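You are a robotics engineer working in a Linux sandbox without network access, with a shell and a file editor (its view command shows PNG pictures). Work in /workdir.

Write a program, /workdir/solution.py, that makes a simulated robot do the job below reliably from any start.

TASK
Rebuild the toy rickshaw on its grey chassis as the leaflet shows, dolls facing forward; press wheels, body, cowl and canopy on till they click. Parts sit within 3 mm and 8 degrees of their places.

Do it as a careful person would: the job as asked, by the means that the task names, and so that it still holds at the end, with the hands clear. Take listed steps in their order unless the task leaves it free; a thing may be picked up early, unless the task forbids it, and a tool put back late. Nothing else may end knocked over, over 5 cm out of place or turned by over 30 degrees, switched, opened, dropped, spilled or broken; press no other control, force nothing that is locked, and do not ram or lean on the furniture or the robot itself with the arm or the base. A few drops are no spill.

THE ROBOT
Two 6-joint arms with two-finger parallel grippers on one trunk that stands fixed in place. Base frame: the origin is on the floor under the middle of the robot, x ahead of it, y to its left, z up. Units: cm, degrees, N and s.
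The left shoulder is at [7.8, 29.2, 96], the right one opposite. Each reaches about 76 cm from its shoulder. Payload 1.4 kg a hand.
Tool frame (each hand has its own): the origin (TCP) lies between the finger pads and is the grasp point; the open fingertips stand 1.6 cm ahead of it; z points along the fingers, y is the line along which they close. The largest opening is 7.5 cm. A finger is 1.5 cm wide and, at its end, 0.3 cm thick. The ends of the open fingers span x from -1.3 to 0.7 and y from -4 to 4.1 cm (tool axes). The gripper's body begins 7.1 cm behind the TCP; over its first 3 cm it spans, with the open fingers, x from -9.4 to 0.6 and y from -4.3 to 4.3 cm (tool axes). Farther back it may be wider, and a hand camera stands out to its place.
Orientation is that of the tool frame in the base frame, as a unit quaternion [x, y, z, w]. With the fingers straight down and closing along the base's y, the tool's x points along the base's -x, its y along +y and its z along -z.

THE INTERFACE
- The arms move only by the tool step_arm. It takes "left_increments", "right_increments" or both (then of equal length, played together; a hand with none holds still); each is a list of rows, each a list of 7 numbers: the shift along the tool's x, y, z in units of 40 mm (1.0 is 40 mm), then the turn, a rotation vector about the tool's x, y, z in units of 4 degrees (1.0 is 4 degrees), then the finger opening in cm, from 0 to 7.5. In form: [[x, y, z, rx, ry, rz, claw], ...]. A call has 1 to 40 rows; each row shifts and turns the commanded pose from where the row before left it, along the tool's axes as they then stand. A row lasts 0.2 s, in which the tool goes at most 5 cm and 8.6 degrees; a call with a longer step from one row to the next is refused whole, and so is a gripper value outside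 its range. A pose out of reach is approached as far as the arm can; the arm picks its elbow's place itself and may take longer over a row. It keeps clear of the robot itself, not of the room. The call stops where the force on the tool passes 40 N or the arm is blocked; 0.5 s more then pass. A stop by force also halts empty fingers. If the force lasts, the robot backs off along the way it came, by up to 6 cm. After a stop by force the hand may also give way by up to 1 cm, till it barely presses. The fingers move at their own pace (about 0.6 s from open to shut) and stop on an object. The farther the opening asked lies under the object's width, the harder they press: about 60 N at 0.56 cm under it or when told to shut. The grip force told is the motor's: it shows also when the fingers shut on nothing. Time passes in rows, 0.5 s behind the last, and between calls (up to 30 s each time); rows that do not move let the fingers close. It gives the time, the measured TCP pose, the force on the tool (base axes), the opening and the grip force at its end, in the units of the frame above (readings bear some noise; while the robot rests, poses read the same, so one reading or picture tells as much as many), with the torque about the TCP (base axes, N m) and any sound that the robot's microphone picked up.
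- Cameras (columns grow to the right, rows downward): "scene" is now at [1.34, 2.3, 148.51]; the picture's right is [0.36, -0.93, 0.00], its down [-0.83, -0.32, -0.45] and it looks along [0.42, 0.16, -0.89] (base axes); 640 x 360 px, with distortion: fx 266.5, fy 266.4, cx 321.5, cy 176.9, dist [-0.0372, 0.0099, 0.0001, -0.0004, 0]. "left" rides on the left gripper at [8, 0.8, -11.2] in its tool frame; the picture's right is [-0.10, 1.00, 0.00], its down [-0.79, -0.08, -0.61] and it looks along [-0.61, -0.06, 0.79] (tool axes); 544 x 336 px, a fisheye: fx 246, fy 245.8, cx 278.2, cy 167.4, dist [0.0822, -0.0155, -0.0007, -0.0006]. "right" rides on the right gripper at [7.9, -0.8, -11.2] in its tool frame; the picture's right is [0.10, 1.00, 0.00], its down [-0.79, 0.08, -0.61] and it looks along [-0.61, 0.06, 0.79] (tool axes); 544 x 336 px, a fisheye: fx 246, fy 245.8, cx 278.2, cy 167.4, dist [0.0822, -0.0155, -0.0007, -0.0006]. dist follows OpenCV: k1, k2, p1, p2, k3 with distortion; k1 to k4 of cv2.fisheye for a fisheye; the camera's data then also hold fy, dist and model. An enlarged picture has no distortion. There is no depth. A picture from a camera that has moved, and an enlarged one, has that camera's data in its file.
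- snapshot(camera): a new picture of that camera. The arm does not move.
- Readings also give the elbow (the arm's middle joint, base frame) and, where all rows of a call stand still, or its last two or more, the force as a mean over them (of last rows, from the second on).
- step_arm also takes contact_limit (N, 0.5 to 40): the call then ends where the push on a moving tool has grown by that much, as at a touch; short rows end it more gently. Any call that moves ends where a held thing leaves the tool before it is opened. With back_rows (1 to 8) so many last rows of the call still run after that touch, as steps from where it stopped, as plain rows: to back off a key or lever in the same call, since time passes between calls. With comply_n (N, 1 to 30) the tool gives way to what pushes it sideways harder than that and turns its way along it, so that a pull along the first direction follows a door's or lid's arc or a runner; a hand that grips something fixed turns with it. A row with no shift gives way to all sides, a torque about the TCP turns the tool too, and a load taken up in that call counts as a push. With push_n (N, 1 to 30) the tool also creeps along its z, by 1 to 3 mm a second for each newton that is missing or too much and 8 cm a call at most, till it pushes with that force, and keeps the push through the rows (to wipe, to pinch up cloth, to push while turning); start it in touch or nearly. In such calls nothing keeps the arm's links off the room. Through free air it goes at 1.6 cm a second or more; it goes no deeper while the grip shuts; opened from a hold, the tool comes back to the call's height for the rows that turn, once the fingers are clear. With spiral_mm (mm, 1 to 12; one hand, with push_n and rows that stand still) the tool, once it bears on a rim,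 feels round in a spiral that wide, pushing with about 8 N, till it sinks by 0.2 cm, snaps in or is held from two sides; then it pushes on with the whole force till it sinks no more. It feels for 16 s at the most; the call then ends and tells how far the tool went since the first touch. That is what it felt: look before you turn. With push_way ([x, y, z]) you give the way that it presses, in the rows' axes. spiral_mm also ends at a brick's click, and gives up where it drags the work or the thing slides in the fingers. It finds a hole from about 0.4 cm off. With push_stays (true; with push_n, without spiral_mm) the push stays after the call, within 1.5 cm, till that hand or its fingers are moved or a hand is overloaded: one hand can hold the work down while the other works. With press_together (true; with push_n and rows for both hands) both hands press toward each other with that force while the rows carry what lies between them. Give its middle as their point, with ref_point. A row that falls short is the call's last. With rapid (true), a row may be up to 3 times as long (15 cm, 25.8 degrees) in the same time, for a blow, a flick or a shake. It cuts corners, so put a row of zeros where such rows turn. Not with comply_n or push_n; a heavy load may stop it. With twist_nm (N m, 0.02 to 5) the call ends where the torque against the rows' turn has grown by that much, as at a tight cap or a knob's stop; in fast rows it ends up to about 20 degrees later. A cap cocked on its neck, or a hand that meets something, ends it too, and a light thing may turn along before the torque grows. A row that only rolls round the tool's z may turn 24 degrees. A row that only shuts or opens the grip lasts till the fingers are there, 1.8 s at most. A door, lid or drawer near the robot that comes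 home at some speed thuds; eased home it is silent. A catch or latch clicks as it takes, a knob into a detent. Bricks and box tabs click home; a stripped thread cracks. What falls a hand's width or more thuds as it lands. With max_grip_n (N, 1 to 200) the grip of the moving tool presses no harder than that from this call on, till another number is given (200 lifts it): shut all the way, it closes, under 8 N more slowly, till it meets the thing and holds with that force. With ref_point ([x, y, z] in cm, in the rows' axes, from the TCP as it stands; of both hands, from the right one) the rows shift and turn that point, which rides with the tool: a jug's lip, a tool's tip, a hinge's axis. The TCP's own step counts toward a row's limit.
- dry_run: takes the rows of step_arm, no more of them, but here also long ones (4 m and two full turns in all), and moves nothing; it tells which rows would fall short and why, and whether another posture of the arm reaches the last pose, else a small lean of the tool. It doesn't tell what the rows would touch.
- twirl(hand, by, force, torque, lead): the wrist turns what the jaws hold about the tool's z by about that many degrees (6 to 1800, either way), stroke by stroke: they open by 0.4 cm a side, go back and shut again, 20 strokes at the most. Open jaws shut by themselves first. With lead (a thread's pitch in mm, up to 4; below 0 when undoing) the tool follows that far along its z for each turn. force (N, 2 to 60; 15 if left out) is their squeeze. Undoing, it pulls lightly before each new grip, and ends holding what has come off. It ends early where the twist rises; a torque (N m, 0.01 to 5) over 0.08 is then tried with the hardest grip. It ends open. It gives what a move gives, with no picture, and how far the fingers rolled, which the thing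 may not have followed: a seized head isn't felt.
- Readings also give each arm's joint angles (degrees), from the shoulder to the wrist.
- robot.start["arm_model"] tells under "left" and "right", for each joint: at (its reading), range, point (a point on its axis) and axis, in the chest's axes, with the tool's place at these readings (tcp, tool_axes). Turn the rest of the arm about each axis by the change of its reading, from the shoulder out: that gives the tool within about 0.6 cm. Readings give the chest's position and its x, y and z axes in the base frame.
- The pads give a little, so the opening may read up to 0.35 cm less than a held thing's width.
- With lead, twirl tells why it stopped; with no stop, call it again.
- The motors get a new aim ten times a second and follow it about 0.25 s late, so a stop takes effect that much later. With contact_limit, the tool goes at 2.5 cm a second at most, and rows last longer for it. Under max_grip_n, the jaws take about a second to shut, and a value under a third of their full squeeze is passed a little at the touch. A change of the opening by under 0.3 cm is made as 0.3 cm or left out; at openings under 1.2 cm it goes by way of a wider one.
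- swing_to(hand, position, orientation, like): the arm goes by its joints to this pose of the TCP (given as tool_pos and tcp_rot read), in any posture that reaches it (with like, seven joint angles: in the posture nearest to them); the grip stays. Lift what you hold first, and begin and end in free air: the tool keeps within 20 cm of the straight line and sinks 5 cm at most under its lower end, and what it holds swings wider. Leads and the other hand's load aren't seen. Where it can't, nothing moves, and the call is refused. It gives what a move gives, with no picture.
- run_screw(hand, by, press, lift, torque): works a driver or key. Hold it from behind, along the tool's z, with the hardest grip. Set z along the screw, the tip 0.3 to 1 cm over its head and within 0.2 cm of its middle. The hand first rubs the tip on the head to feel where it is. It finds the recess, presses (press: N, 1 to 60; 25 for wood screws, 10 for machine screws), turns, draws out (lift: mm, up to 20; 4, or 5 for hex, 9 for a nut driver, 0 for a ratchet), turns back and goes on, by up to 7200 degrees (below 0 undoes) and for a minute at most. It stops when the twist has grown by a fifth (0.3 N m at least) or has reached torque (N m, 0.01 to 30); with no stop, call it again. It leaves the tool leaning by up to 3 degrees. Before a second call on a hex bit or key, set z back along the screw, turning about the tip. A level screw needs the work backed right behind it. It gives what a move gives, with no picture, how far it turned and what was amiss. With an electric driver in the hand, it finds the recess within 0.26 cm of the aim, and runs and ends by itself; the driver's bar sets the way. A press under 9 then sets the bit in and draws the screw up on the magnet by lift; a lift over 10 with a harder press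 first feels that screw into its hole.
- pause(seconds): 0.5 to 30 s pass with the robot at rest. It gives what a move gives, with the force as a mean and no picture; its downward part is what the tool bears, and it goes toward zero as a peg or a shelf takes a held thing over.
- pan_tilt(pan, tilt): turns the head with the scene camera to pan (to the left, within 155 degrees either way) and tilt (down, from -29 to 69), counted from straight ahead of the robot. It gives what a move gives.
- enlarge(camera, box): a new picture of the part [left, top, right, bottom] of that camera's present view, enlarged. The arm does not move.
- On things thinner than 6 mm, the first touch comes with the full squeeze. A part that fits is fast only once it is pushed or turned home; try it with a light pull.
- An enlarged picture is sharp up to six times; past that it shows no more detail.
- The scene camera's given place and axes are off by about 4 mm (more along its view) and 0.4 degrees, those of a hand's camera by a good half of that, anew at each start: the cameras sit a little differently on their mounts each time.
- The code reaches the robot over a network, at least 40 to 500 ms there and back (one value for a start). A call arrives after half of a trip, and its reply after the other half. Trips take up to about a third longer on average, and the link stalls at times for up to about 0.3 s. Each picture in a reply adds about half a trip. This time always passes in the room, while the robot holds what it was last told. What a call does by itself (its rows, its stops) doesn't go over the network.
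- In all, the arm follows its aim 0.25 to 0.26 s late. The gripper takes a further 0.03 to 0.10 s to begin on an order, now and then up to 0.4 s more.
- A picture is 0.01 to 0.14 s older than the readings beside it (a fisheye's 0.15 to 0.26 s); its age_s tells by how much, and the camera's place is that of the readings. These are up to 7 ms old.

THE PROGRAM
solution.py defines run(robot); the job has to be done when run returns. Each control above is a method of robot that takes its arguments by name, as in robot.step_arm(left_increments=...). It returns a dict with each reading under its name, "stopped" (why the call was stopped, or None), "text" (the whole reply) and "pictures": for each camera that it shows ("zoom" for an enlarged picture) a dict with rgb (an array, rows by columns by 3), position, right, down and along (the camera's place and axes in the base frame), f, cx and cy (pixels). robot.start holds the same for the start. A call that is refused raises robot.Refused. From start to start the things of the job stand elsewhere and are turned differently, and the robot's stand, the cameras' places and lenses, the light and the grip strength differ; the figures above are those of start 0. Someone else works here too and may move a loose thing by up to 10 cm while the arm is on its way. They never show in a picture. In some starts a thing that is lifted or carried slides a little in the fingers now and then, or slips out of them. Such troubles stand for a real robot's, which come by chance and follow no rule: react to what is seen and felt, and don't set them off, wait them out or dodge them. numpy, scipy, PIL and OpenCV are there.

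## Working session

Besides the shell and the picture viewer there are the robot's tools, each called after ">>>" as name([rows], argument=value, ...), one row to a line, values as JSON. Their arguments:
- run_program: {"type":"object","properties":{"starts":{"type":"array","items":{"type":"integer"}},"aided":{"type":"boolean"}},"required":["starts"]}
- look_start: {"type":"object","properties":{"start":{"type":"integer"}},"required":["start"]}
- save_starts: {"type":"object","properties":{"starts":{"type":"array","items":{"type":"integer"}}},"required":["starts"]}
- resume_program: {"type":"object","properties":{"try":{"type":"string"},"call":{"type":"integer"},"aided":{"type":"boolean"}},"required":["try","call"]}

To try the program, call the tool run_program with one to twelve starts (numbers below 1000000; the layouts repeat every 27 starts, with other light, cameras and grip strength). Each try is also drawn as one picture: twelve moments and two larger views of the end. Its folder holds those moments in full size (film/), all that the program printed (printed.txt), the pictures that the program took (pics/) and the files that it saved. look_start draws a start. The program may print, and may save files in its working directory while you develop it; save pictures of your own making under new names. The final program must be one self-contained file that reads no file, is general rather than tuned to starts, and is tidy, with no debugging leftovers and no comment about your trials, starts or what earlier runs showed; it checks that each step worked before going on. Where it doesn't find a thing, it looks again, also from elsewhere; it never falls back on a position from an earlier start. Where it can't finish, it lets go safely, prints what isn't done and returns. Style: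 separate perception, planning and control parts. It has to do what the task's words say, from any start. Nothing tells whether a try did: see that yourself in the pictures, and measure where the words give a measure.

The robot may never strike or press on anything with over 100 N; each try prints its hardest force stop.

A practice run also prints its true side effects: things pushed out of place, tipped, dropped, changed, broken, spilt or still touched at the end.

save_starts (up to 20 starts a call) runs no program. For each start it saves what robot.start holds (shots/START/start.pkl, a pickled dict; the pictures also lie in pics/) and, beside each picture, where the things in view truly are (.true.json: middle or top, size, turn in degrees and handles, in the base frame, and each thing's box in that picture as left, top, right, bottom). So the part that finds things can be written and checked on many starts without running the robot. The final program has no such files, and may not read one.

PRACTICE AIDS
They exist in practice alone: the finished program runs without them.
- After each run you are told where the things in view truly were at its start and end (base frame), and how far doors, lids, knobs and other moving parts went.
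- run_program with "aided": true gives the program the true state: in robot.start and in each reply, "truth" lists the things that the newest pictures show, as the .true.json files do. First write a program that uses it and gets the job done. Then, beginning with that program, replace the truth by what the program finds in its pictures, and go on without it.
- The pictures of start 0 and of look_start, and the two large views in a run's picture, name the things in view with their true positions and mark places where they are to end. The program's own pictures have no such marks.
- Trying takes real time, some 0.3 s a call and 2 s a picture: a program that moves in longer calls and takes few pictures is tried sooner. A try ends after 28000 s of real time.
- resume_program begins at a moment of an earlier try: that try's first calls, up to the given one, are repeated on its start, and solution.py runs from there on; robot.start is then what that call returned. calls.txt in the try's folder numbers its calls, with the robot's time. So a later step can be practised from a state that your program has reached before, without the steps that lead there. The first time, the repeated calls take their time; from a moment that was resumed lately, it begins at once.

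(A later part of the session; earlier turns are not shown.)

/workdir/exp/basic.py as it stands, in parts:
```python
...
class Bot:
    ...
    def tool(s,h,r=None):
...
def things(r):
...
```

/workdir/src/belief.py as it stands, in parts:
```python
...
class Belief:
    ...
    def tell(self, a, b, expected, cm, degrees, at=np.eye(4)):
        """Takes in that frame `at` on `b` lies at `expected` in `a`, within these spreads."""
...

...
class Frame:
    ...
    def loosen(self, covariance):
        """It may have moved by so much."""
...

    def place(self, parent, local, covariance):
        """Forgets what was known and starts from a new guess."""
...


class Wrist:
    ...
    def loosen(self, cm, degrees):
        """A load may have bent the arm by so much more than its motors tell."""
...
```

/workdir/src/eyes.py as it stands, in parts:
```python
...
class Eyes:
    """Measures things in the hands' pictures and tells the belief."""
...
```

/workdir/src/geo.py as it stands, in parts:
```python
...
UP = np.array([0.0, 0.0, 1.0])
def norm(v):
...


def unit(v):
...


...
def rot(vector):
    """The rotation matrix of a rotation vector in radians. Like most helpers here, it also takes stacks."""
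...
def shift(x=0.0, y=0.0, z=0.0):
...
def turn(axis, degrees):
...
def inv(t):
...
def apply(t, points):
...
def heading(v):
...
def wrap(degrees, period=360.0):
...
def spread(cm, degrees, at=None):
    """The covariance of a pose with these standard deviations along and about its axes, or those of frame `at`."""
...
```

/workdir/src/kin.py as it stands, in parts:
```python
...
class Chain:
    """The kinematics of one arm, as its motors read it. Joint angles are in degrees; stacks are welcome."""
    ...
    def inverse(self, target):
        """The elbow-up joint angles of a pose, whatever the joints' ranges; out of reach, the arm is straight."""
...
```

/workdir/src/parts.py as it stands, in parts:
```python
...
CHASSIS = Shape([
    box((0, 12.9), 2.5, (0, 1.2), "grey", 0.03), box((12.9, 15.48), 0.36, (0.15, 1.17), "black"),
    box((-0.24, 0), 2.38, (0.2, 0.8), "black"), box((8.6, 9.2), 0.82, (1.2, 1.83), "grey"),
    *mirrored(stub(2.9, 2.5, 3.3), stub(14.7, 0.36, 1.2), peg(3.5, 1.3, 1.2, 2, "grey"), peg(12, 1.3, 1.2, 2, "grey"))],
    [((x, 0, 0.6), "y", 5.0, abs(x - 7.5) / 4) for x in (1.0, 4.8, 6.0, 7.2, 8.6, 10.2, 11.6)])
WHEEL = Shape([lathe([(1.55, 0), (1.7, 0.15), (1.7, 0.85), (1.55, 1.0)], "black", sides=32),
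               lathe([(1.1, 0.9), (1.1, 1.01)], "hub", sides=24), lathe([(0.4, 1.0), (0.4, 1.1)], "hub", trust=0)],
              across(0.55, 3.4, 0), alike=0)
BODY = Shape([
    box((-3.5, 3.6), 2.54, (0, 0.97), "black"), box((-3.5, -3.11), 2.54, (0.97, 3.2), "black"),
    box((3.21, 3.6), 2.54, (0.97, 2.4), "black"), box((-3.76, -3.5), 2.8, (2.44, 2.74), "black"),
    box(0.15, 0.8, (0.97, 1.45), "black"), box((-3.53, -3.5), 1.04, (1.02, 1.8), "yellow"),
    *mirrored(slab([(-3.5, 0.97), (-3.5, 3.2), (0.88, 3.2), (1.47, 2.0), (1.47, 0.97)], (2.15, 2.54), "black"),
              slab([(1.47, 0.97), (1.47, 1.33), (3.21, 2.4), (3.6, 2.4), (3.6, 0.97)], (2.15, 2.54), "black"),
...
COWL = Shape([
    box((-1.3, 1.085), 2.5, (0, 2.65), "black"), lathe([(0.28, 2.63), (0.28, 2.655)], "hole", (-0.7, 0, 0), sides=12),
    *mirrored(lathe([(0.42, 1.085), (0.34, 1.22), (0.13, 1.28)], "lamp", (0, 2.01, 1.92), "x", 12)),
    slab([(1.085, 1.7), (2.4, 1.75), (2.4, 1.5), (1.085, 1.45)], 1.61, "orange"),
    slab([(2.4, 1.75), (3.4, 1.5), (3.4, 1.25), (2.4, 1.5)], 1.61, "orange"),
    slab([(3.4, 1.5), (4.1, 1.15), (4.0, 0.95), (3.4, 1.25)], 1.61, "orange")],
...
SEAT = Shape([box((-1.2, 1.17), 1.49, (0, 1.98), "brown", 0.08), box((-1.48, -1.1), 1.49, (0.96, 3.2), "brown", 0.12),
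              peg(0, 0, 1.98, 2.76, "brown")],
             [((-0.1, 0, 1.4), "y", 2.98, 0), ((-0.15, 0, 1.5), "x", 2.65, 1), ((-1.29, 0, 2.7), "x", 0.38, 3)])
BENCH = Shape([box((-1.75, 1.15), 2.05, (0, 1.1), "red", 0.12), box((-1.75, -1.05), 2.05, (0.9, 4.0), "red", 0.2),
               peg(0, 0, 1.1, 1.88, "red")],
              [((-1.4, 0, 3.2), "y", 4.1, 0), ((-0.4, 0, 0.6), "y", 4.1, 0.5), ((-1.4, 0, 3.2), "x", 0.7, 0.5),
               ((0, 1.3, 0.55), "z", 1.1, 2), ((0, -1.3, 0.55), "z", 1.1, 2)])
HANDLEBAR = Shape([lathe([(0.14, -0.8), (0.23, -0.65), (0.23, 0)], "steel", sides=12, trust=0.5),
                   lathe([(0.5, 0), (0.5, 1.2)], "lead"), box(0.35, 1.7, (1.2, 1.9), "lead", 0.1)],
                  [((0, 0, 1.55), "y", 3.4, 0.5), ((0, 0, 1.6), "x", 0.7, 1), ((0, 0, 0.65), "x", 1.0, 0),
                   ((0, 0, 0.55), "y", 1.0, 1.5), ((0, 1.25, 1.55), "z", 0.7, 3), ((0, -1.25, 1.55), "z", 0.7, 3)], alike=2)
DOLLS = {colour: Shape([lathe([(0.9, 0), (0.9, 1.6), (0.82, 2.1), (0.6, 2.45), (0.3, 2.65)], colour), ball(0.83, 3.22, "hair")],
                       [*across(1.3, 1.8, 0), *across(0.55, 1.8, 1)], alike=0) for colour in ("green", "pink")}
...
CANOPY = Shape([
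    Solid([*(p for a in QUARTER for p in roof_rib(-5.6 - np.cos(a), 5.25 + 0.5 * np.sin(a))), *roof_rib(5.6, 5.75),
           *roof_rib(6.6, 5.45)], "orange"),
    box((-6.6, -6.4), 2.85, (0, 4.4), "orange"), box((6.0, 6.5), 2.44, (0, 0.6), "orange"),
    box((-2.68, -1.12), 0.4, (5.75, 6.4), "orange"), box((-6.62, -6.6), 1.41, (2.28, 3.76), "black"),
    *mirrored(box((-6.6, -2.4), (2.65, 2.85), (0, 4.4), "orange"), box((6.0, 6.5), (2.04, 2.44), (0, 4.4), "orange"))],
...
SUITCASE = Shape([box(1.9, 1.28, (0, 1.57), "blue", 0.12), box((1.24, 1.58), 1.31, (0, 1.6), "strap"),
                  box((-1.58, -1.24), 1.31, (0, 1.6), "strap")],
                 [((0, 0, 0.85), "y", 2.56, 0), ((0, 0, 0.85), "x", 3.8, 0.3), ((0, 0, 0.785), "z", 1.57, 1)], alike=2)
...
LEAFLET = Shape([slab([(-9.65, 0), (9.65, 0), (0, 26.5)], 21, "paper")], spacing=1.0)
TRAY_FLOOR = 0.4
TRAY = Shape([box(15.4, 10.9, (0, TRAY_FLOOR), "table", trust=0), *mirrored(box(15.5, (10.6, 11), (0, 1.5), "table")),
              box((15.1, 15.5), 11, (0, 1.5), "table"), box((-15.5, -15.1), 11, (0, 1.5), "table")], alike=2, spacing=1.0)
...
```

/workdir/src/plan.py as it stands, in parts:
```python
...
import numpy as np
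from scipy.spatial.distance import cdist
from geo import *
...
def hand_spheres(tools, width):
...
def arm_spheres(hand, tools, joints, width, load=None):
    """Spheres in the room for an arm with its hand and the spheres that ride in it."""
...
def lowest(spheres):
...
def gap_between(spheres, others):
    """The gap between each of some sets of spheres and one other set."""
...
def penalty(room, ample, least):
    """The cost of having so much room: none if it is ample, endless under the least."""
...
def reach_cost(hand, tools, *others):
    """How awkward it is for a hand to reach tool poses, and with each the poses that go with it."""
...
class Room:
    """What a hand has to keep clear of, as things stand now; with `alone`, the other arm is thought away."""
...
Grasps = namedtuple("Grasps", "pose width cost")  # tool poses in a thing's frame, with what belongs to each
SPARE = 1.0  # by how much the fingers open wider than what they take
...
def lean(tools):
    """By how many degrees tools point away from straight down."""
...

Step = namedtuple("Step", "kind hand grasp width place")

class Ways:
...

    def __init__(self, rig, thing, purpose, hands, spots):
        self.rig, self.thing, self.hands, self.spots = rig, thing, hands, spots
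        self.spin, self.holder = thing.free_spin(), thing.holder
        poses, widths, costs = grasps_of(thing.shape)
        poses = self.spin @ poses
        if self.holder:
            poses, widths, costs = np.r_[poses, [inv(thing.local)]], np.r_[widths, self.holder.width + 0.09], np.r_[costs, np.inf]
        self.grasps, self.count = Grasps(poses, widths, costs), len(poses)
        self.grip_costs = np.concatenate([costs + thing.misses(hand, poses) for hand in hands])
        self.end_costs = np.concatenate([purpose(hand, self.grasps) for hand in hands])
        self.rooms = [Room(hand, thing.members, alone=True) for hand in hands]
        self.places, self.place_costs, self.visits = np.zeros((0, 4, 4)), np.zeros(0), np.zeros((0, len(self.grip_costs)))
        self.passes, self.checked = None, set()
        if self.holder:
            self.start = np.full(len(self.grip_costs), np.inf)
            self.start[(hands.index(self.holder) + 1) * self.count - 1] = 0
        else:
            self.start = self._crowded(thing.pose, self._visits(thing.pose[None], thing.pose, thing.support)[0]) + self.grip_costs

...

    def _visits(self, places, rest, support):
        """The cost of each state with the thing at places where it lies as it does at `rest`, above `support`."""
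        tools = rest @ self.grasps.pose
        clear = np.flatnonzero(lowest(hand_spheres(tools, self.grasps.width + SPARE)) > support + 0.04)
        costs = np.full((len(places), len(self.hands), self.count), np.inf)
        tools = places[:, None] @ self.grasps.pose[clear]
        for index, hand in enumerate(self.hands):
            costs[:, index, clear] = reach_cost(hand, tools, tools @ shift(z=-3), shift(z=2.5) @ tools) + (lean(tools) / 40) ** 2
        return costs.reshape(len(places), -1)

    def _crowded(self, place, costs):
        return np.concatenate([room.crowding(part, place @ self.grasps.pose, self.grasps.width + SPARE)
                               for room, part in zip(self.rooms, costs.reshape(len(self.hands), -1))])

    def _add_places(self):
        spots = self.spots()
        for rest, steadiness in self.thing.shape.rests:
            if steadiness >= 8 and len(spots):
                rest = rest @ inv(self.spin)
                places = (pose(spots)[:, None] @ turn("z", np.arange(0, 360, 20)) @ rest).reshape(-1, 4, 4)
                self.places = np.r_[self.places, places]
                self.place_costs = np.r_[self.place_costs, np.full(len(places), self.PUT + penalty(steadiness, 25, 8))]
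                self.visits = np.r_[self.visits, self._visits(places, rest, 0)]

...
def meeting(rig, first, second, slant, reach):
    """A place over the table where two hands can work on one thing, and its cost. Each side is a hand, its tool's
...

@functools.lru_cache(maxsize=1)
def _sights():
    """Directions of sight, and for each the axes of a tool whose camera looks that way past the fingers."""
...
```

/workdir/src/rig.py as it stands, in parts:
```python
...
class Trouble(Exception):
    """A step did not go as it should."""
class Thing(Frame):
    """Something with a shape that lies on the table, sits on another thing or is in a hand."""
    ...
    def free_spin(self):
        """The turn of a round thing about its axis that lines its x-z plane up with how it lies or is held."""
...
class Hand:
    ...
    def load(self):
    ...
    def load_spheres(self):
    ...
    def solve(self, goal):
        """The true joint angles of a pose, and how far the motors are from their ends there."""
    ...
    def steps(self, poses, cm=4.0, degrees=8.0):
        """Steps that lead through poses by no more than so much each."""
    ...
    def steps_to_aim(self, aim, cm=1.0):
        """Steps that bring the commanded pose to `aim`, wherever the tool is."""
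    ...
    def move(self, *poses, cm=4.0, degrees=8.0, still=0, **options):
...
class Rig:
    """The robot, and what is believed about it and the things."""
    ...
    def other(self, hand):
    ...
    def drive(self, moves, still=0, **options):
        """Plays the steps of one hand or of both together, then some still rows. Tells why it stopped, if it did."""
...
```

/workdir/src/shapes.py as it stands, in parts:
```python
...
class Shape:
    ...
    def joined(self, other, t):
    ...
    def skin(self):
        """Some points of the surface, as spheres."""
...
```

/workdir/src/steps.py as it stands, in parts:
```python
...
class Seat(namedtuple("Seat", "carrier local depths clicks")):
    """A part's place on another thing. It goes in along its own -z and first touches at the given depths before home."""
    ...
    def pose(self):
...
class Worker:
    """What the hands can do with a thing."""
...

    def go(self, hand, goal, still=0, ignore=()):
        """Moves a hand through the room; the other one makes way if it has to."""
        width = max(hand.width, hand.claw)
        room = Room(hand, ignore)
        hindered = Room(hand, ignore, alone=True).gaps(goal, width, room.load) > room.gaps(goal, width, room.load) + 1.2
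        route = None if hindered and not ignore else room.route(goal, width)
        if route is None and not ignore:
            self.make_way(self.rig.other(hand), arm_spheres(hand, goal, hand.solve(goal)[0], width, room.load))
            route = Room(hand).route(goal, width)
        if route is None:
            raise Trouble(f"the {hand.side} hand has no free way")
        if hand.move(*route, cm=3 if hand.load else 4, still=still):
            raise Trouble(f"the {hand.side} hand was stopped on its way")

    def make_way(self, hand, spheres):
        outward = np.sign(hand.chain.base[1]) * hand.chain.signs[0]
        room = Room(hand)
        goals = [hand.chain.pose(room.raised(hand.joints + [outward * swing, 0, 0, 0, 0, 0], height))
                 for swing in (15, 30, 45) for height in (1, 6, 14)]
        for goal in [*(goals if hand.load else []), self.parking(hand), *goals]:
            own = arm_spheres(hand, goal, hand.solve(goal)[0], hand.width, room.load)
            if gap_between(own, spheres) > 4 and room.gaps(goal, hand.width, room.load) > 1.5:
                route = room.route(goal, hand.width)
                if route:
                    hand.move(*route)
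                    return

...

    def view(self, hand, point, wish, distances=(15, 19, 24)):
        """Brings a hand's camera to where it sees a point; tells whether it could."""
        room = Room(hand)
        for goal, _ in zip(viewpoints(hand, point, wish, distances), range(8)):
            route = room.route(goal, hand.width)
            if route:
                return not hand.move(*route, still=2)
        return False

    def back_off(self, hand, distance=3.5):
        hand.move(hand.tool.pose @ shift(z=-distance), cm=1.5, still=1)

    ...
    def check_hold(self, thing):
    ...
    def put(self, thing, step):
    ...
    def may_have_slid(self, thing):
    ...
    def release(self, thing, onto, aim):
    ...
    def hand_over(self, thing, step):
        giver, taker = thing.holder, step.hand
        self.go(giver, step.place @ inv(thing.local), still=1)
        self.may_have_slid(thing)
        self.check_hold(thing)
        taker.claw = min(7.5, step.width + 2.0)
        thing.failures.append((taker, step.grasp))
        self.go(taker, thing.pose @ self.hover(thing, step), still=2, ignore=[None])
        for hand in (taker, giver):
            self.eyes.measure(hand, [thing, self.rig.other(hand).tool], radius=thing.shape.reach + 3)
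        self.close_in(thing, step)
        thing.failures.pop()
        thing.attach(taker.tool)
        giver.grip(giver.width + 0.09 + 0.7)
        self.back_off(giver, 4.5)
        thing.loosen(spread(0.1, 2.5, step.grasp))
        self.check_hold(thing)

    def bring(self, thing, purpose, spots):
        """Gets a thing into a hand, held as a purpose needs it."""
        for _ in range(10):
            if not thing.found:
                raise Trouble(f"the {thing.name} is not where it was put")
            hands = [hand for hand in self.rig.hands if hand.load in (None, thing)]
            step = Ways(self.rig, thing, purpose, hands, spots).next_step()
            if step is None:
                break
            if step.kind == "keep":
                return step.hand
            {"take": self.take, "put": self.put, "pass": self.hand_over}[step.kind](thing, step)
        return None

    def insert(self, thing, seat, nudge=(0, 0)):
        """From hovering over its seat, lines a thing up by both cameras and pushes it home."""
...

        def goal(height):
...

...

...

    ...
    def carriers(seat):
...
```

```bash
cd /workdir && python - <<'E'
p='/workdir/src/plan.py'; s=open(p).read()
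s=s.replace('''Step = namedtuple(''','''def visit_costs(hand, grasps, places, support):
    """For each place and grasp, how awkward it is to have the hand there. The places differ only in where they are
    and how they are turned; at the first one the thing lies on the height `support`."""
    clear = np.flatnonzero(lowest(hand_spheres(places[0] @ grasps.pose, grasps.width + SPARE)) > support + 0.04)
    costs, tools = np.full((len(places), len(grasps.pose)), np.inf), places[:, None] @ grasps.pose[clear]
    costs[:, clear] = reach_cost(hand, tools, tools @ shift(z=-3), shift(z=2.5) @ tools) + (lean(tools) / 40) ** 2
    return costs


def placements(rest, spots):
    return (pose(spots)[:, None] @ turn("z", np.arange(0, 360, 20)) @ rest).reshape(-1, 4, 4)


Step = namedtuple(''')
a=s.index('    def _visits(self'); b=s.index('    def _crowded(')
s=s[:a]+'''    def _visits(self, places, support):
        return np.hstack([visit_costs(hand, self.grasps, places, support) for hand in self.hands])

'''+s[b:]
s=s.replace('self._visits(thing.pose[None], thing.pose, thing.support)[0]','self._visits(thing.pose[None], thing.support)[0]')
s=s.replace('''                rest = rest @ inv(self.spin)
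                places = (pose(spots)[:, None] @ turn("z", np.arange(0, 360, 20)) @ rest).reshape(-1, 4, 4)
''','''                places = placements(rest @ inv(self.spin), spots)
''').replace('self._visits(places, rest, 0)','self._visits(places, spots[0, 2])')
s=s.replace('''        spots = self.spots()
''','''        spots = free_spots(self.rig, self.thing)
''').replace('def __init__(self, rig, thing, purpose, hands, spots):','def __init__(self, rig, thing, purpose, hands):').replace('self.rig, self.thing, self.hands, self.spots = rig, thing, hands, spots','self.rig, self.thing, self.hands = rig, thing, hands')
a=s.index('@functools.lru_cache(maxsize=1)\ndef _sights')
s=s[:a]+'''SIGHTS = np.array([turn("z", azimuth) @ turn("y", 90 + dip) for dip in (12, 24, 36, 50, 65, 85)
                   for azimuth in range(0, 360, 15 if dip < 60 else 40)])


def viewpoints(hand, point, wish, distances, room):
    """Free poses of the tool from which its camera sees a point past the fingers, the best first.
    `wish(directions)` tells what each direction of sight costs; the later distances cost more."""
    sights, axes = SIGHTS[:, :3, 2], (SIGHTS @ (turn("z", np.arange(0, 360, 24)) @ turn("y", 21))[:, None])[..., :3, :3]
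    tools = pose(point - np.multiply.outer(distances, sights)[:, None] - axes @ hand.camera.local[:3, 3], axes)
    joints, leeway = hand.solve(tools)
    costs = wish(sights) + penalty(leeway, 15, 3) + np.abs(joints - hand.joints) @ [1, 1, 0.7, 0.5, 0.5, 0.3] / 80
    costs, tools = (costs + 1.2 * np.arange(len(distances))[:, None, None]).ravel(), tools.reshape(-1, 4, 4)
    order = np.argsort(costs)[:min(1500, np.isfinite(costs).sum())]
    for batch in (order[start:start + 40] for start in range(0, len(order), 40)):
        yield from tools[batch[room.gaps(tools[batch], hand.width, room.load) > 1.7]]


def hidden(points, sights, placed):
    """For each direction of sight, the share of some points that shapes at their poses would hide."""
    lines = points[:, None] - np.multiply.outer(np.arange(1.0, 14, 0.7), sights).transpose(1, 0, 2)[:, None]
    lines = np.concatenate([lines, np.full_like(lines[..., :1], 0.2)], -1)
    return np.mean(np.min([shape.gap(t, lines, 0.1) for shape, t in placed], 0) < 0, 1)


def free_room(rig, ignore):
    """Points of the table's known top, how far each is from the nearest thing, and whether it lies on a tray."""
    points, room = rig.ground
    points = np.column_stack([points, np.full(len(points), rig.level)])
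    on_tray = np.zeros(len(points), bool)
    for thing in rig.things:
        if thing.found and not thing.holder and thing not in ignore:
            if thing.shape.reach < 15:
                gaps = cdist(points[:, :2], apply(thing.pose, thing.shape.skin[:, :3])[:, :2]).min(1)
            else:
                beyond = np.abs(apply(inv(thing.pose), points)[:, :2]) - thing.shape.high[:2]
                gaps = norm(np.maximum(beyond, 0))
                if thing.shape is TRAY:
                    on_tray |= gaps == 0
                    gaps = np.maximum(gaps, -beyond.max(1) - 0.4)
            room = np.minimum(room, gaps)
    return points + np.outer(on_tray, TRAY_FLOOR * UP), room, on_tray


def distances_out(rig, points):
    """How far points lie from each arm's base, along the table."""
    return np.array([norm((points - hand.chain.base)[..., :2]) for hand in rig.hands])


def free_spots(rig, thing):
    """Where a thing can be put down for a new grasp: a spot for both hands and one for each."""
    points, room, _ = free_room(rig, thing.members)
    crowding = 2 * penalty(room - norm((thing.shape.high - thing.shape.middle)[:2]), 6, 1.5)
    stretch = np.maximum(np.abs(distances_out(rig, points) - 40) - 4, 0) / 2
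    near = norm(points - rig.site[:3, 3]) / 25
    costs = crowding + near + [*stretch, stretch.max(0)]
    return points[np.unique(costs.argmin(1)[np.isfinite(costs.min(1))])]


def sites(rig, chassis):
    """Level poses on the bare table for the middle of the vehicle, and their costs, the best first."""
    points, room, on_tray = free_room(rig, chassis.members)
    room, tree = np.where(on_tray, 0, room), cKDTree(points[:, :2])
    places = (pose(points[room > 4])[:, None] @ turn("z", np.arange(0, 360, 15))).reshape(-1, 4, 4)
    off, nearest = tree.query(apply(places, [(x, 0, 0) for x in (-6, 0, 6)])[..., :2])
    costs = 1.5 * penalty((room[nearest] - off).min(1), 8, 4.5)
    distances = distances_out(rig, places[:, :3, 3])
    costs += np.maximum(distances - 44, 0).sum(0) / 2 + np.maximum(34 - distances, 0).sum(0) / 2
    bases = np.array([hand.chain.base for hand in rig.hands])[distances.argmax(0)]
    costs += (wrap(heading(places[:, :3, 0]) - heading(places[:, :3, 3] - bases), 180) / 30) ** 2
    order = np.argsort(costs)[:min(60, np.isfinite(costs).sum())]
    return places[order], costs[order]
'''
s=s.replace('from scipy.spatial.distance import cdist','from scipy.spatial import cKDTree\nfrom scipy.spatial.distance import cdist')
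open(p,'w').write(s)

p='/workdir/src/steps.py'; s=open(p).read()
a=s.index('    def go(self'); b=s.index('    def make_way(')
s=s[:a]+'''    def go(self, hand, goal, still=0, together=False):
        """Moves a hand through the room. Unless they work together, the other one makes way if it has to."""
        width, room, mate = max(hand.width, hand.claw), Room(hand), self.rig.other(hand)
        arrived = arm_spheres(hand, goal, hand.solve(goal)[0], width, room.load)
        hindered = min(gap_between(arrived, room.mate), 9 if mate.load is None else mate.load.shape.gap(mate.load.pose, arrived, 9)) < 3
        route = room.route(goal, width) if together or not hindered else None
        if route is None and not together:
            self.make_way(mate, arrived)
            route = Room(hand).route(goal, width)
        if route is None:
            raise Trouble(f"the {hand.side} hand has no free way")
        if hand.move(*route, cm=3 if hand.load else 4, still=still):
            raise Trouble(f"the {hand.side} hand was stopped on its way")

'''+s[b:]
s=s.replace('ignore=[None])','together=True)')
a=s.index('    def view(self'); b=s.index('    def back_off(')
s=s[:a]+'''    def view(self, hand, point, wish, distances=(18, 22, 27), keep_off=None):
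        """Brings a hand's camera to where it sees a point, clear also of some spheres; tells whether it could."""
        room, later = Room(hand), Room(hand)
        if keep_off is not None:
            later.mate = np.vstack([later.mate, keep_off])
        for goal, _ in zip(viewpoints(hand, point, wish, distances, later), range(6)):
            route = room.route(goal, max(hand.width, hand.claw))
            if route:
                return not hand.move(*route, still=2)
        return False

'''+s[b:]
s=s.replace('def bring(self, thing, purpose, spots):','def bring(self, thing, purpose):').replace('purpose, hands, spots)','purpose, hands)')
s=s.replace('''    def insert(self, thing, seat''','''    def lay(self, thing, places, place_costs, support):
        """Puts a thing down at the best of some places; tells whether there was a way."""
        def costs(hand, grasps):
            return visit_costs(hand, grasps, places, support) + place_costs[:, None]

        hand = self.bring(thing, lambda hand, grasps: costs(hand, grasps).min(0))
        if hand:
            grasp, width = inv(thing.local), hand.width + 0.09
            held = costs(hand, Grasps(grasp[None], np.array([width]), None))[:, 0]
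            held = Room(hand, alone=True).crowding(held, places @ grasp, np.full(len(places), width + SPARE))
            if np.isfinite(held.min()):
                self.put(thing, Step("put", hand, grasp, width, places[held.argmin()]))
                return True
        return False

    def unload(self, hand):
        """Frees a hand by putting what it holds down, in whichever steady way it can."""
        thing = hand.load
        spots = free_spots(self.rig, thing)
        for rest, steadiness in thing.shape.rests if len(spots) else ():
            places = placements(rest @ inv(thing.free_spin()), spots)
            held = Grasps(inv(thing.local)[None], np.array([hand.width]), None)
            if np.isfinite(visit_costs(hand, held, places, spots[0, 2]).min()):
                if self.lay(thing, places, norm(places[:, :3, 3] - self.rig.site[:3, 3]) / 5, spots[0, 2]):
                    return
        raise Trouble(f"the {thing.name} can't be put down")

    def fetch(self, thing, purpose):
        """Like `bring`, but a hand that holds something else puts that down if there is no other way."""
        hand = self.bring(thing, purpose)
        busy = [hand for hand in self.rig.hands if hand.load not in (None, thing)]
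        if hand is None and busy:
            self.unload(busy[0])
            hand = self.bring(thing, purpose)
        if hand is None:
            thing.found = bool(thing.holder)
            raise Trouble(f"no grasp of the {thing.name} will do")
        return hand

    def insert(self, thing, seat''')
open(p,'w').write(s)
E
cat > src/job.py <<'E'
import numpy as np
from geo import *
from steps import *

DECK = 1.2
BODY_AT, COWL_AT, CANOPY_AT = shift(3.5, 0, DECK), shift(12, 0, DECK), shift(6.35, 0, DECK + 2.7)
WHEELS_AT = [shift(x, side * y, 0.65) @ turn("x", -90 * side) for x, y in ((2.9, 2.55), (14.7, 0.4)) for side in (1, -1)]
MOUNTS = [  # a part; what carries it and where; the depths at which it first touches; whether it clicks
    ("body", "chassis", BODY_AT, (0.8,), True),
    ("cowl", "chassis", COWL_AT, (0.8,), True),
    ("seat", "chassis", shift(8.9, 0, DECK), (0.63,), False),
    ("bench", "chassis", BODY_AT @ shift(z=0.97), (2.25, 0.5), False),
    ("handlebar", "chassis", COWL_AT @ shift(-0.7, 0, 2.65), (0.8,), False),
    ("driver", "seat", shift(z=1.98), (0.78,), False),
    ("passenger", "bench", shift(z=1.1), (0.78,), False),
    ("canopy", "chassis", CANOPY_AT, (0.5,), True),
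    ("suitcase", "chassis", CANOPY_AT @ shift(-1.9, 0, 5.75), (0.65,), False)]
PARTS = dict(chassis=CHASSIS, body=BODY, cowl=COWL, seat=SEAT, bench=BENCH, handlebar=HANDLEBAR, driver=DOLLS["green"],
             passenger=DOLLS["pink"], canopy=CANOPY, suitcase=SUITCASE)
NUDGES = [(0, 0), (0, 0), (0.08, 0), (-0.08, 0), (0, 0.08), (0, -0.08)]


class Job:
    """Builds the rickshaw in the leaflet's order."""

    def __init__(self, robot):
        self.rig = rig = Rig(robot)
        self.eyes = Eyes(rig)
        self.worker = Worker(rig, self.eyes)
        self.parts = {name: Thing(rig, name, shape) for name, shape in PARTS.items()}
        self.wheels = [Thing(rig, "wheel", WHEEL) for _ in WHEELS_AT]
        self.chassis = self.parts["chassis"]

    def choose_site(self):
        places, costs = sites(self.rig, self.chassis)
        if not len(places):
            raise Trouble("there is no free place on the table")
        self.rig.site = places[0]
        return places, costs

    def station(self):
        """Stands the vehicle on its wheels where both hands reach it."""
        places, costs = self.choose_site()
        rest = min((rest for rest, _ in self.chassis.shape.rests), key=lambda rest: -rest[2, 2])
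        if not self.worker.lay(self.chassis, places @ rest, 2 * (costs - costs[0]), self.rig.level):
            raise Trouble("the chassis can't be stood on its wheels")
        self.rig.site = pose(self.chassis.middle * [1, 1, 0] + self.rig.level * UP)

    def merge(self, thing, seat):
        """A part that has clicked on is from now on a piece of the chassis."""
        self.chassis.shape = self.chassis.shape.joined(thing.shape, seat.local)
        self.rig.things.remove(thing)

    def mount_wheel(self, local):
        rig, worker, chassis = self.rig, self.worker, self.chassis
        seat = Seat(chassis, local, (0.8,), True)
        loose = [wheel for wheel in self.wheels if wheel in rig.things]
        wheel = min(loose, key=lambda wheel: (not wheel.holder, not wheel.found, norm(wheel.middle - rig.site[:3, 3])))
        presser = rig.other(chassis.holder) if chassis.holder else rig.hands[
            distances_out(rig, np.array([wheel.middle for wheel in loose])).sum(1).argmin()]
        holder = rig.other(presser)
        for _ in range(3):
            worker.fetch(chassis, lambda hand, grasps: holding_costs(grasps, local) + (0 if hand is holder else np.inf))
            worker.fetch(wheel, lambda hand, grasps: pressing_costs(grasps) + (0 if hand is presser else np.inf))
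            if chassis.holder:
                break
        else:
            raise Trouble("the chassis and a wheel can't be held at once")
        options = []
        for spin in turn("z", np.arange(0, 360, 30) - heading(inv(wheel.local)[:3, 1])):
            holding, pressing = inv(local @ spin) @ inv(chassis.local), inv(wheel.local)
            gap = gap_between(hand_spheres(pressing, presser.width + 0.8), hand_spheres(holding, holder.width))
            found = gap > 0.4 and meeting(rig, (holder, holding, holder.width), (presser, shift(z=1) @ pressing, presser.width), 45, 4)
            if found:
                options.append((found[0] + penalty(gap, 1.2, 0.4) + 3 * (local @ spin @ pressing)[0, 1] ** 2, spin, found[1] @ holding))
        if not options:
            wheel.failures.append((presser, inv(wheel.local)))
            worker.unload(presser)
            raise Trouble("the hands can't meet")
        _, spin, holding = min(options, key=lambda option: option[0])
        seat = seat._replace(local=local @ spin)
        worker.go(holder, holding, still=2)
        worker.may_have_slid(chassis)
        worker.check_hold(chassis)
        self.seat_part(wheel, seat)

    def seat_part(self, thing, seat):
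        worker, hand = self.worker, thing.holder
        worker.go(hand, seat.pose @ shift(z=seat.depths[0] + 1.6) @ inv(thing.local), still=2, together=True)
        for nudge in NUDGES:
            home, aims = worker.insert(thing, seat, nudge)
            self.rig.drive({who: who.steps_to_aim(aim) for who, aim in aims.items()})
            if home:
                break
            hand.move(seat.pose @ shift(z=seat.depths[0] + 0.8) @ inv(thing.local), cm=1, still=2)
            seat.carrier.loosen(spread((0.06, 0.06, 0.02), (0.3, 0.3, 0.8), pose(seat.local[:3, 3])))
        else:
            raise Trouble(f"the {thing.name} does not go home")
        worker.release(thing, seat.carrier, hand.aim)
        thing.place(seat.carrier, seat.local, spread(0.12, 3))
        seat.carrier.loosen(spread(0.08, (0.3, 0.3, 1), pose(seat.local[:3, 3])))
        for who in (hand, self.rig.other(hand)):
            self.eyes.measure(who, [*worker.carriers(seat), thing], thing.middle, max(thing.shape.reach + 1.5, 6))
        self.settled(thing, seat)

    def settled(self, thing, seat):
        if seat.clicks:
            self.merge(thing, seat)

    def mount(self, name, carrier, local, depths, clicks):
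        rig, worker, thing = self.rig, self.worker, self.parts[name]
        seats = [Seat(self.parts[carrier], local @ turn("z", spin), depths, clicks) for spin in ((0, 180) if thing.shape.alike == 2 else (0,))]
        hand = worker.fetch(thing, lambda hand, grasps: np.min([mounting_costs(hand, thing, grasps, seat) for seat in seats], 0))
        held = Grasps(inv(thing.local)[None], np.array([hand.width + 0.09]), None)
        seat = min(seats, key=lambda seat: mounting_costs(hand, thing, held, seat)[0])
        tools = seat.pose @ pose(np.outer([0, depths[0] + 1.6], UP)) @ held.pose[0]
        point, watcher = apply(seat.pose, 0.8 * UP), rig.other(hand)
        own = unit(point - apply(tools[0], hand.camera.local[:3, 3]))
        points = apply(seat.pose @ shift(z=0.5), thing.shape.corners[::1 + len(thing.shape.corners) // 16])
        worker.view(watcher, point, lambda sights: 4 * (sights @ own) ** 2 + 6 * hidden(points, sights, [(hand.tool.shape, tools[0])]),
                    keep_off=np.vstack(arm_spheres(hand, tools, hand.solve(tools)[0], hand.width + SPARE, hand.load_spheres())))
        if not self.eyes.measure(watcher, worker.carriers(seat), self.chassis.middle, 10)[0]:
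            self.chassis.found = False
            raise Trouble("the chassis is not where it was")
        self.seat_part(thing, seat)


def holding_costs(grasps, wheel_at):
    """How well grasps of the chassis suit the pressing on of a wheel."""
    tools, costs = grasps.pose, np.full(len(grasps.pose), np.inf)
    fit = np.flatnonzero((np.abs(tools[:, 2, 2]) > 0.8) & (np.abs(tools[:, 1, 1]) > 0.95))
    spheres = hand_spheres(tools[fit], grasps.width[fit])
    gaps = np.min([WHEEL.gap(wheel_at @ shift(z=height), spheres) for height in (0, 1, 2, 3)], 0)
    axle = apply(inv(tools[fit]), wheel_at[:3, 3])
    costs[fit] = penalty(gaps, 0.8, 0.25) + (norm(axle - UP) / 3) ** 2 + 2 * (axle[:, 0] < 0) + 12 * (1 - np.abs(tools[fit, 2, 2]))
    return costs


def pressing_costs(grasps):
    """How well grasps of a wheel suit pressing it on: from the spokes' side, with the fingers short of its back."""
    clear = lowest(hand_spheres(grasps.pose, grasps.width)) > 0.02
    return np.where(clear & (lean(grasps.pose) < 50), (lean(grasps.pose) / 22) ** 2, np.inf)


def mounting_costs(hand, thing, grasps, seat):
    """How well grasps suit bringing a part down on its seat."""
    tools = seat.pose @ grasps.pose
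    costs = reach_cost(hand, tools, shift(z=seat.depths[0] + 1.6) @ tools, tools @ shift(z=-3.5))
    costs = np.where(lean(tools) < 80, costs + (lean(tools) / (25 if seat.clicks else 45)) ** 2, np.inf)
    return Room(hand, [thing], alone=True).crowding(costs, tools, grasps.width + 0.8)
E
cat > exp/fake.py <<'E'
"""kinematic stand-in for the robot: rows are followed exactly, no pictures"""
import sys,pickle,json,time
sys.path.insert(0,'/workdir/src'); sys.path.insert(0,'/workdir/exp')
from job import *
from scipy.spatial import Delaunay
np.set_printoptions(precision=2,suppress=True,linewidth=200)
NAMES={'rickshaw chassis':'chassis','rear bench':'bench','passenger doll':'passenger','driver seat':'seat','driver doll':'driver','handlebar':'handlebar','toy suitcase':'suitcase',
 'rickshaw wheel':'wheel','rear body':'body','front cowl':'cowl','rickshaw canopy':'canopy','white parts tray':'white','cream parts tray':'cream'}
def true_pose(t,shape):
    T=shift(*t['centre'])@turn('z',t['yaw'])
    if t['tilt']>60: T=T@turn('y',90)
    return T@shift(*-shape.middle)
def layout(s):
    T={}
    for c in ('left','right','scene'):
        for t in json.load(open(f'/workdir/shots/{s}/pics/000_{c}.true.json'))['things']: T[(t['name'],tuple(t['centre']))]=t
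    T=list(T.values()); names=[t['name'] for t in T]; Z=list(layout(0)) if s else T
    def rel(a,b):
        A,B=[[t for t in Z if t['name']==n][0] for n in (a,b)]; mine=[t for t in T if t['name']==b][0]
        c=apply(shift(*mine['centre'])@turn('z',mine['yaw']-B['yaw']),np.array(A['centre'])-B['centre']); T.append(dict(A,centre=c,yaw=A['yaw']+mine['yaw']-B['yaw']))
    if 'cream parts tray' not in names: rel('cream parts tray','rear body')
    if 'white parts tray' not in names: rel('white parts tray','front cowl')
    if 'handlebar' not in names: rel('handlebar','front cowl')
    return T
def inform(job,truth,cm=(.15,.15,.05),deg=(.3,.3,2),strip=10):
    rig=job.rig; wheels=list(job.wheels); trays=[]
    for t in truth:
        n=NAMES.get(t['name'])
        if n is None: continue
        th=wheels.pop() if n=='wheel' else job.parts[n] if n in job.parts else Thing(rig,n,TRAY)
        if th.shape is TRAY: trays.append(th)
        th.place(rig.table,inv(rig.table.pose)@true_pose(t,th.shape),spread(cm,deg)); th.found=True
        if n=='white':
            L=Thing(rig,'leaflet',LEAFLET); L.place(rig.table,shift(z=-th.local[2,3])@th.local@shift(0,23.5,0)@turn('z',90),spread(0,0)); L.found=True
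    rig.belief.tell(None,rig.table,shift(0,0,74),.02,1)
    g=np.stack(np.meshgrid(np.arange(15,80,1.5),np.arange(-50,75,1.5)),-1).reshape(-1,2)
    c=np.vstack([apply(t.pose,[(a*20,b,0) for a in(-1,1) for b in(-11-strip,15)])[:,:2] for t in trays]); E=ConvexHull(c).equations
    room=-(g@E[:,:2].T+E[:,2]).max(1); rig.ground=g[room>0],room[room>0]
class Fake:
    def __init__(s,n):
        s.start=pickle.load(open(f'/workdir/shots/{n}/start.pkl','rb')); s.r=dict(s.start); s.ch={k:Chain(s.start,k) for k in('left','right')}; s.clock=0; s.n=0; s.pics=0
        s.T={k:s.ch[k].pose(np.array(s.r[k+'_joint angles'])[JOINTS]) for k in s.ch}; s.want=0; s.push=0
    def step_arm(s,**a):
        s.n+=1; s.r['heard']=None
        for k in s.ch:
            rows=a.get(k+'_increments')
            if rows:
                for r in rows:
                    assert norm(np.array(r[:3]))*4<5 and norm(np.array(r[3:6]))*4<8.6 and 0<=r[6]<=7.5
                    s.T[k]=s.T[k]@pose(np.array(r[:3])*4,rot(np.radians(r[3:6])*4))
                    l=s.ch[k].leeway(s.ch[k].inverse(s.T[k]))
                    if l<-1: print('  !! leeway',k,round(l,1),s.ch[k].inverse(s.T[k]))
                h=[h for h in s.rig.hands if h.side==k][0]
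                s.r[k+'_width']=r[6] if r[6]>0 else s.r[k+'_width'] if h.load else s.want-.09
                dt=.2*len(rows)+.6
            q=np.zeros(7); q[JOINTS]=s.ch[k].inverse(s.T[k])
            s.r.update({k+'_tool_pos':s.T[k][:3,3],k+'_tcp_rot':Rotation.from_matrix(s.T[k][:3,:3]).as_quat(),k+'_joint angles':q,k+'_contact_force':[0,0,0]})
        s.clock+=dt; s.r['stopped']=None; return s.r
def fake_job(n,verbose=True,truth=None):
    robot=Fake(n); job=Job(robot); robot.rig=job.rig; inform(job,truth or layout(n)); W=job.worker; job.log=[]
    def measure(hand,things,*a,**k): robot.pics+=1; return [True]*len(things)
    job.eyes.measure=measure
    ci=W.close_in
    def close_in(thing,step): robot.want=step.width; ci(thing,step)
    W.close_in=close_in
    def push_home(thing,seat):
        h=thing.holder; h.move(seat.pose@inv(thing.local)); return True,{h:h.aim}
    W.push_home=push_home
    for k in('take','put','hand_over'):
        def f(thing,step,k=k,g=getattr(W,k)):
            job.log.append(f'{k[0]}{step.hand.side[0].upper()}:{thing.name}')
            if verbose: print('  ',k,thing.name,step.hand.side,'w',step.width,'at',apply(step.grasp,(0,0,1)),'z',step.grasp[:3,2],'x',step.grasp[:3,0],'' if step.place is None else step.place[:3,3])
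            return g(thing,step)
        setattr(W,k,f)
    return robot,job
if __name__=='__main__':
    for n in map(int,sys.argv[2:]):
        t0=time.time(); robot,job=fake_job(n,sys.argv[1]=='v'); job.choose_site(); err=''
        try:
            for w in WHEELS_AT: job.mount_wheel(w)
            job.station()
            for m in MOUNTS: job.mount(*m)
        except Trouble as e: err='TROUBLE '+str(e)
        print(n,job.rig.site[:2,3],round(heading(job.chassis.pose[:3,0])),f'cpu {time.time()-t0:.0f} sim {robot.clock:.0f} calls {robot.n} pics {robot.pics}',' '.join(job.log),err)
E
OMP_NUM_THREADS=1 python exp/fake.py v 0
```

```text
   take chassis right w 5.0 at [7.19 0.   0.67] z [ 0.  0. -1.] x [1. 0. 0.] 
   take wheel left w 3.4 at [0.   0.01 0.62] z [ 0.  0. -1.] x [ 0. -1.  0.] 
   take wheel left w 3.4 at [0.   0.01 0.62] z [ 0.  0. -1.] x [ 0. -1.  0.] 
   take wheel left w 3.4 at [0.   0.01 0.62] z [ 0.  0. -1.] x [ 0. -1.  0.] 
   take wheel left w 3.4 at [0.   0.01 0.62] z [ 0.  0. -1.] x [ 0. -1.  0.] 
   put chassis right w 5.0 at [ 7.18 -0.    0.67] z [-0. -0. -1.] x [ 1. -0. -0.] [30.59 11.81 75.05]
   take body left w 5.6 at [-0.27  0.    2.61] z [-0.26  0.   -0.97] x [-0.97  0.    0.26] 
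   take cowl right w 5.0 at [0.02 0.   1.2 ] z [-0.26  0.   -0.97] x [ 0.97  0.   -0.26] 
0 [28.5  4. ] -105 cpu 7 sim 163 calls 95 pics 59 tR:chassis tL:wheel tL:wheel tL:wheel tL:wheel pR:chassis tL:body tR:cowl TROUBLE the right hand has no free way
```

```bash
cd /workdir; ls; wc -l src/*.py exp/*.py; ls runs shots
```

```text
exp
old
pics
runs
shots
solution.py
src
start0
   152 src/belief.py
    47 src/eyes.py
   112 src/geo.py
   150 src/job.py
    73 src/kin.py
   104 src/parts.py
   397 src/plan.py
   200 src/rig.py
   154 src/shapes.py
   271 src/steps.py
   235 src/vision.py
    97 exp/basic.py
    88 exp/dev.py
    84 exp/fake.py
   123 exp/h.py
     9 exp/mont.py
    51 exp/pm.py
    26 exp/t_ekf.py
   260 exp/vision_old.py
  2633 total
runs:
002_start1
004_start0
005_start0
006_start0
007_start0
008_start0
008_start6
009_start0
010_start0
011_start0
011_start10
011_start3
011_start6
012_start0
012_start6

shots:
0
1
10
11
12
13
14
15
16
2
3
4
5
6
7
8
9
```

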